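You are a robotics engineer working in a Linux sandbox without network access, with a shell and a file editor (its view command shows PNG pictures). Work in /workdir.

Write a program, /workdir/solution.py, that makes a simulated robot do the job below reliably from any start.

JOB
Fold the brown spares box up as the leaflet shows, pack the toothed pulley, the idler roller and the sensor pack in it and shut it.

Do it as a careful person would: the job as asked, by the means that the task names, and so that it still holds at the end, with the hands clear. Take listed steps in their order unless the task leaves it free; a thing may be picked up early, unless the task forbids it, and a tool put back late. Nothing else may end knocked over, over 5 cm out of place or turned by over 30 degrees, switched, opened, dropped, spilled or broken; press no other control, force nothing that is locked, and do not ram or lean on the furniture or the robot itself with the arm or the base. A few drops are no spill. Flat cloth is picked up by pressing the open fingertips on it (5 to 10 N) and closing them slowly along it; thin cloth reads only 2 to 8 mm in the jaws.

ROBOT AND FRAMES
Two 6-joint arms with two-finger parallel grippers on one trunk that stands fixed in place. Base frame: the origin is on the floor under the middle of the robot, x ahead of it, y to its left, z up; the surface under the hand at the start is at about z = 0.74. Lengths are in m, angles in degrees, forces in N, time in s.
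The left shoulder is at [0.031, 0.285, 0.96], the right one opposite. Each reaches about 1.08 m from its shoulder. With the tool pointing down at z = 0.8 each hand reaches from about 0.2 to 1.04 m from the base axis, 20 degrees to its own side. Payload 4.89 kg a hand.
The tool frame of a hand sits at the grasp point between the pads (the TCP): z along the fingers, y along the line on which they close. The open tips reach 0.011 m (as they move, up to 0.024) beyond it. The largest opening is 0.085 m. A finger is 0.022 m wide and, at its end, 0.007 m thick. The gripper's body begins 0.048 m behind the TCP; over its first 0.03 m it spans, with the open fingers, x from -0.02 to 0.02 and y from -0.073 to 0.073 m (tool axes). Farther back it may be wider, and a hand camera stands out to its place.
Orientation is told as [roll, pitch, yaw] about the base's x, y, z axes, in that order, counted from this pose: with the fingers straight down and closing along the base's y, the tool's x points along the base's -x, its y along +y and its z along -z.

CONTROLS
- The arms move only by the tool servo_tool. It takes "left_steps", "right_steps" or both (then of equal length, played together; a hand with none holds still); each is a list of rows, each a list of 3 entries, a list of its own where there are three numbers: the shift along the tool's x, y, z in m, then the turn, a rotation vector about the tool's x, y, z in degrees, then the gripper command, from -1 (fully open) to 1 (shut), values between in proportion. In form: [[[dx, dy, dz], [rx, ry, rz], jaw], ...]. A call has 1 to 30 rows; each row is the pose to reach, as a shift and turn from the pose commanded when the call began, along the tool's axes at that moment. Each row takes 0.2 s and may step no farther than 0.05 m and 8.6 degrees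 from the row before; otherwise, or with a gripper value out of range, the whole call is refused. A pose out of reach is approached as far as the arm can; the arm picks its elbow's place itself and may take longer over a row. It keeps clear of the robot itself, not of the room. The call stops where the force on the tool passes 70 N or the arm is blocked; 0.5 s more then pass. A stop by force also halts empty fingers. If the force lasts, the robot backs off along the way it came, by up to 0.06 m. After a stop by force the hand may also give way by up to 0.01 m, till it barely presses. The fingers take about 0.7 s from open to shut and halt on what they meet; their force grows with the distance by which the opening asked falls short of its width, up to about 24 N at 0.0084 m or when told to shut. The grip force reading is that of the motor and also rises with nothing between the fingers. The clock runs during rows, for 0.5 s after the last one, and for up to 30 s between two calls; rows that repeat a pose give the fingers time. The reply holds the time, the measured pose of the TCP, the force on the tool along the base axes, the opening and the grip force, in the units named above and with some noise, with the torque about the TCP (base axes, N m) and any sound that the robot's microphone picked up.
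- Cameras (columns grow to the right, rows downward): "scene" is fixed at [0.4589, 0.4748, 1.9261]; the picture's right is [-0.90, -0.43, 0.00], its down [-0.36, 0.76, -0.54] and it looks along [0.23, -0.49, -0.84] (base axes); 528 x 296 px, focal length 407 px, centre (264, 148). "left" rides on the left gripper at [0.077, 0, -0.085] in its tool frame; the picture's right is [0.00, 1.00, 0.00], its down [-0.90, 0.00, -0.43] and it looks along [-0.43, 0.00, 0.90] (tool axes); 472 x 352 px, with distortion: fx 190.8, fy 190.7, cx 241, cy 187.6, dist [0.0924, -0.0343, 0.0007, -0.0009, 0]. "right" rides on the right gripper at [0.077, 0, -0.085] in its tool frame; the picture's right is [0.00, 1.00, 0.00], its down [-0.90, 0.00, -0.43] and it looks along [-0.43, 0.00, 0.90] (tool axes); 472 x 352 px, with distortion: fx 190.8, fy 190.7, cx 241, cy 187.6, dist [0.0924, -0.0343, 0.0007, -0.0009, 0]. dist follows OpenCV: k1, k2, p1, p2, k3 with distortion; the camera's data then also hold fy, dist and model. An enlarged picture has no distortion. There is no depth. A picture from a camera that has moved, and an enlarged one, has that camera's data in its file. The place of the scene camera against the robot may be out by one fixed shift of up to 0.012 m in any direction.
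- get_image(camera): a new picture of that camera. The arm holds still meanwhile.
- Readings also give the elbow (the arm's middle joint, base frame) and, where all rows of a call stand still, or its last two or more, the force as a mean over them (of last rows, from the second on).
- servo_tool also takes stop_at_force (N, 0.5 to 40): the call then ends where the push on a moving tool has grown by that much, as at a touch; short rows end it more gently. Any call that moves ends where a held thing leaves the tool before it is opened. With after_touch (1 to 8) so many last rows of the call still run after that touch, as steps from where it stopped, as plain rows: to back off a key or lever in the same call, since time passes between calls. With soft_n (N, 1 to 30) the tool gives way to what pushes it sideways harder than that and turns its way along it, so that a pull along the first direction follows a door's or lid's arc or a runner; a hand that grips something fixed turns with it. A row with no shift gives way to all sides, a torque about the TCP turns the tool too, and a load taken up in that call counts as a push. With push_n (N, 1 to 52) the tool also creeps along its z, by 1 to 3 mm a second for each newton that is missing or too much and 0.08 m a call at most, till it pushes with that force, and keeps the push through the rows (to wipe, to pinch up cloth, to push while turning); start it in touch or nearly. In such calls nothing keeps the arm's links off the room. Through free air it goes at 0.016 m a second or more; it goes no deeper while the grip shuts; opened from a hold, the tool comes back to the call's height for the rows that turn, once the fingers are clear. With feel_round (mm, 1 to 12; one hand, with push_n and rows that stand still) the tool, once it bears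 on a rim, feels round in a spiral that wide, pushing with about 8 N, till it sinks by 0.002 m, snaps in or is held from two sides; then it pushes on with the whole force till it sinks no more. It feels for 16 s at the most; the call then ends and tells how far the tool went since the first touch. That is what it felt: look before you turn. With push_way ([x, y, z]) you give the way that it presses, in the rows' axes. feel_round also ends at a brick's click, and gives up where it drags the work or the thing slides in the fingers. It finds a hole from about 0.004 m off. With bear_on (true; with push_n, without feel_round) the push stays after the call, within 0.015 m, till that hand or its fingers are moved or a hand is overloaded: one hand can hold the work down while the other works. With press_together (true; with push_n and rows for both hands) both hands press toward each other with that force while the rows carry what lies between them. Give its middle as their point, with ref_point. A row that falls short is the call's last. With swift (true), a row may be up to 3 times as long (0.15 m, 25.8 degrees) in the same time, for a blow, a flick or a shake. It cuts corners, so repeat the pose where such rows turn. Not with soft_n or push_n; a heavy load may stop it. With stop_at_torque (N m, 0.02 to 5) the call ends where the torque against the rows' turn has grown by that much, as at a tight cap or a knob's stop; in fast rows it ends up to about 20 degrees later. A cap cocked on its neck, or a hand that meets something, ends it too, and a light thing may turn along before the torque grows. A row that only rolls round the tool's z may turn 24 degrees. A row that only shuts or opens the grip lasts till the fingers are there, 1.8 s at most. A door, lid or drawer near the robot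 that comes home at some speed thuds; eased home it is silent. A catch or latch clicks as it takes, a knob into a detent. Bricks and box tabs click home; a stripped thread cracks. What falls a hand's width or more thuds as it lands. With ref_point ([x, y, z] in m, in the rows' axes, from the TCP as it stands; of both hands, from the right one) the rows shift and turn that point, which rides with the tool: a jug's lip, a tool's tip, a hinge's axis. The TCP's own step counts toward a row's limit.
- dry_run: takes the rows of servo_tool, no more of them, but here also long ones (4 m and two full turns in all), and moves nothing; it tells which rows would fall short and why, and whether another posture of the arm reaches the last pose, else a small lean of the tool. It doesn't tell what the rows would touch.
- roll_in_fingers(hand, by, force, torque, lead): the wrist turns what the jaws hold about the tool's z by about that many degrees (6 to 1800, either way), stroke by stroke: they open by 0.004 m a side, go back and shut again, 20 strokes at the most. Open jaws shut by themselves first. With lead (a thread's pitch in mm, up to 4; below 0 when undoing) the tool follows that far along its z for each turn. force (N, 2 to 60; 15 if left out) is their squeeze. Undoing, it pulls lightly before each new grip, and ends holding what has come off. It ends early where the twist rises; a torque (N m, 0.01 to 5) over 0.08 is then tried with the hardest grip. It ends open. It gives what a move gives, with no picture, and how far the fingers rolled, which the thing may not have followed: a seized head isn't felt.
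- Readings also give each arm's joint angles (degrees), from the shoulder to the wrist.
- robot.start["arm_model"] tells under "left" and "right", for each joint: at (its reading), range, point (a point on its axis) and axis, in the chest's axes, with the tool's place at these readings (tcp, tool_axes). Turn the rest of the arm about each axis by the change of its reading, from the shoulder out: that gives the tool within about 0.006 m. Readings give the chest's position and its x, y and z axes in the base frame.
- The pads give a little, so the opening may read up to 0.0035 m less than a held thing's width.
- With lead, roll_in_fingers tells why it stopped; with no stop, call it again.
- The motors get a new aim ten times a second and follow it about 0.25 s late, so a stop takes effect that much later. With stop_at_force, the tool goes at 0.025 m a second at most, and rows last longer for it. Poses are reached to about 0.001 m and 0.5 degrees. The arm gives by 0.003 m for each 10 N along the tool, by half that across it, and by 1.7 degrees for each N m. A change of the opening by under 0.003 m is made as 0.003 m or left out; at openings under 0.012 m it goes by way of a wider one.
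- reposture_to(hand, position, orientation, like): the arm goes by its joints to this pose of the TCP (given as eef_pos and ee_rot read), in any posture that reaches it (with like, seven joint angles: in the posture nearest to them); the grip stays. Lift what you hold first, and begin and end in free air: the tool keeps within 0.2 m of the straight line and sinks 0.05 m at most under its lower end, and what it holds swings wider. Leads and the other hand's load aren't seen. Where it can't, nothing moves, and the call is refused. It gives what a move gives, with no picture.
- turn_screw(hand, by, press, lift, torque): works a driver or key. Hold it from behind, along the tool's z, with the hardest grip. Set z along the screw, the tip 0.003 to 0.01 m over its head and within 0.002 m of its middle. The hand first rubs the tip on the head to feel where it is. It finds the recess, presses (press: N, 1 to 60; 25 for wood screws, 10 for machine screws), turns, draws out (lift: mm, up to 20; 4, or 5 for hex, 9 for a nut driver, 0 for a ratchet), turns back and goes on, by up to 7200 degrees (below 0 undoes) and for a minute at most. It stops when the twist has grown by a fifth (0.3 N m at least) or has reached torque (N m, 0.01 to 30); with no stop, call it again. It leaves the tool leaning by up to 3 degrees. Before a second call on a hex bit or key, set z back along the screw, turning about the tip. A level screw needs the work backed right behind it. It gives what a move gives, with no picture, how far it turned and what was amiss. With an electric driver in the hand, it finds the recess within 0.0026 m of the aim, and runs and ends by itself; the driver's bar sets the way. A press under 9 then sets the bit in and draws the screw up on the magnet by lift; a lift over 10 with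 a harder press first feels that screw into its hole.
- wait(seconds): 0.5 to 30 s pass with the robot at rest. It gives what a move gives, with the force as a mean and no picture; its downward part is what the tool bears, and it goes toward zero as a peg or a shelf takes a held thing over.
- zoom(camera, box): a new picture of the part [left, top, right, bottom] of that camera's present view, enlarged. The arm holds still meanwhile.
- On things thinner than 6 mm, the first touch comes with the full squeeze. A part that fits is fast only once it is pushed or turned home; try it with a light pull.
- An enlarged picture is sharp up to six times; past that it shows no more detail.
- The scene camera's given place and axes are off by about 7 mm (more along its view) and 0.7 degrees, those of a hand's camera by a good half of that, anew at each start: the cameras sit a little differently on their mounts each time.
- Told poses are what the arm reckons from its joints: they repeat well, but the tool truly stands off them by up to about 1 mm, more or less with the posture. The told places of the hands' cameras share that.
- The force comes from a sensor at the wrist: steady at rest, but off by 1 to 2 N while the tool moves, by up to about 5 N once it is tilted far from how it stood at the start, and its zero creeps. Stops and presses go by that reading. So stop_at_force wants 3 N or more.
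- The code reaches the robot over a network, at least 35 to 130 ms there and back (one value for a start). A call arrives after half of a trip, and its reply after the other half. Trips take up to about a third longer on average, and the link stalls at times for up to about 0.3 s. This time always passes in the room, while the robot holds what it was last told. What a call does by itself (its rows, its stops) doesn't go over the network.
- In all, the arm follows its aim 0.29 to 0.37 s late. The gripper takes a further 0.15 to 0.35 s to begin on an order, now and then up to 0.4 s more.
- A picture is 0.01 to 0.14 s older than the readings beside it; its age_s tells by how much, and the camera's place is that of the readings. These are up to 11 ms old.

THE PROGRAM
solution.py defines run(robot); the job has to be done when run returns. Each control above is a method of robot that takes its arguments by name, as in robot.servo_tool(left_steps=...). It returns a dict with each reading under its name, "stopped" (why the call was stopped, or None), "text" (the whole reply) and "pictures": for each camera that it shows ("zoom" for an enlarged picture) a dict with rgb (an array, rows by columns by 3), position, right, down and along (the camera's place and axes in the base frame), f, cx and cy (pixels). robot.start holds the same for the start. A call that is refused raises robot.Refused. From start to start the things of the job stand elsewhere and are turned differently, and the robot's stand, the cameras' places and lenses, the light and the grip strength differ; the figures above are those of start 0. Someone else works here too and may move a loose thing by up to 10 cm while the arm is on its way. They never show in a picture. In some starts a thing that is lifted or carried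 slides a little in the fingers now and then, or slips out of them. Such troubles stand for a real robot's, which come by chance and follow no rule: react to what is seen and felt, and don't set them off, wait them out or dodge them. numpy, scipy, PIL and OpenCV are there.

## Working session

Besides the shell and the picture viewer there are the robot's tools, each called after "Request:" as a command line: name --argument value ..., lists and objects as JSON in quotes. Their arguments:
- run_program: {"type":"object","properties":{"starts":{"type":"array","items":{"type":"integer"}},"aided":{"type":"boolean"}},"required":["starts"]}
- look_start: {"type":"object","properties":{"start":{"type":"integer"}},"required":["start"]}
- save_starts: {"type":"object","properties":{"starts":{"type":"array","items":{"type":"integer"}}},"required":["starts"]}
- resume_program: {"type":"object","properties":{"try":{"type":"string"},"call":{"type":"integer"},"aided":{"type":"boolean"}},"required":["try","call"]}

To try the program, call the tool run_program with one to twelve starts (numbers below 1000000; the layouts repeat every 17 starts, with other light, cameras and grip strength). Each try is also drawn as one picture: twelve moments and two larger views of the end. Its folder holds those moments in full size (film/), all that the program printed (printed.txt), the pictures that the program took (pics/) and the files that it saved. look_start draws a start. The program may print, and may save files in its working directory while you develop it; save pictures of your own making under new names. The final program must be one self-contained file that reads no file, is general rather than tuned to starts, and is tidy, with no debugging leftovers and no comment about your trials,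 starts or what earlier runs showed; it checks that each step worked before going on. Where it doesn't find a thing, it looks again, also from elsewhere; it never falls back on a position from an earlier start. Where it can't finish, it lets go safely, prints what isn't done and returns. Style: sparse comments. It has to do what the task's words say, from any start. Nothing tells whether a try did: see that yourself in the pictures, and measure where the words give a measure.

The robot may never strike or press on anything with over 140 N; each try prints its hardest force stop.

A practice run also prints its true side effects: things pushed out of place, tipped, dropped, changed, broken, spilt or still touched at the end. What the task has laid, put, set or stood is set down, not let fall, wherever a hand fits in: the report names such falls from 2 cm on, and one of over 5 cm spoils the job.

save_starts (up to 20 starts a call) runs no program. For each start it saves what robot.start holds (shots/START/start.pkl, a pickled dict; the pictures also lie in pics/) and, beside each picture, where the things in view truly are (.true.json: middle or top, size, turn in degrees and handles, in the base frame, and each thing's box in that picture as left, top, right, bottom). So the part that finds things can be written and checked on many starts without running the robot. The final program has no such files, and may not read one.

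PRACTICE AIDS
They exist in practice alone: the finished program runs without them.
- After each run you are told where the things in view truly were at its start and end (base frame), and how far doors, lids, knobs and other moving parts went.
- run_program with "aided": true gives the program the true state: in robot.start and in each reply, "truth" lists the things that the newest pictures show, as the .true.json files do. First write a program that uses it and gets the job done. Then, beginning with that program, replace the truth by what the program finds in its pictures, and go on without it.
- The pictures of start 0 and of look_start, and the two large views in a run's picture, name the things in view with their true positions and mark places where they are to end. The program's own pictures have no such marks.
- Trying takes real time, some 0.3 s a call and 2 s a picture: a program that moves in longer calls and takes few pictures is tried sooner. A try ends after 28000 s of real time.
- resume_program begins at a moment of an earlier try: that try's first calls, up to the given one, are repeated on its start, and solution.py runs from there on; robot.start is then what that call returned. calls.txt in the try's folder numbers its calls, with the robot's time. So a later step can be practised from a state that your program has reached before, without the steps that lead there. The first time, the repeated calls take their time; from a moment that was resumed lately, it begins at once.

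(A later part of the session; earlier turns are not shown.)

View /tmp/ends074.png

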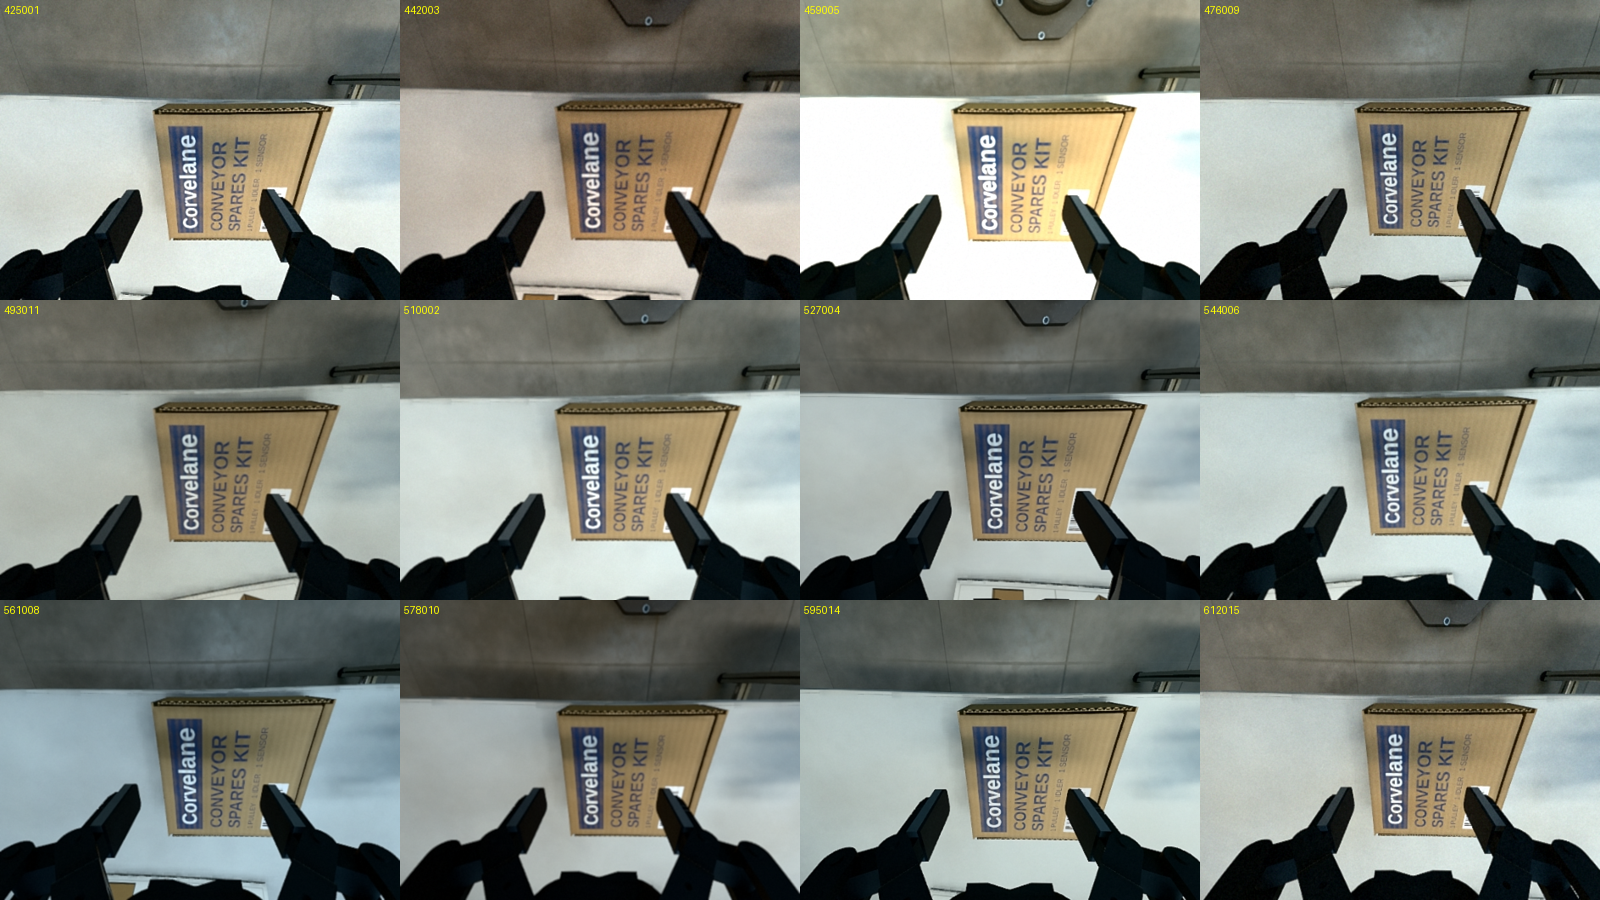

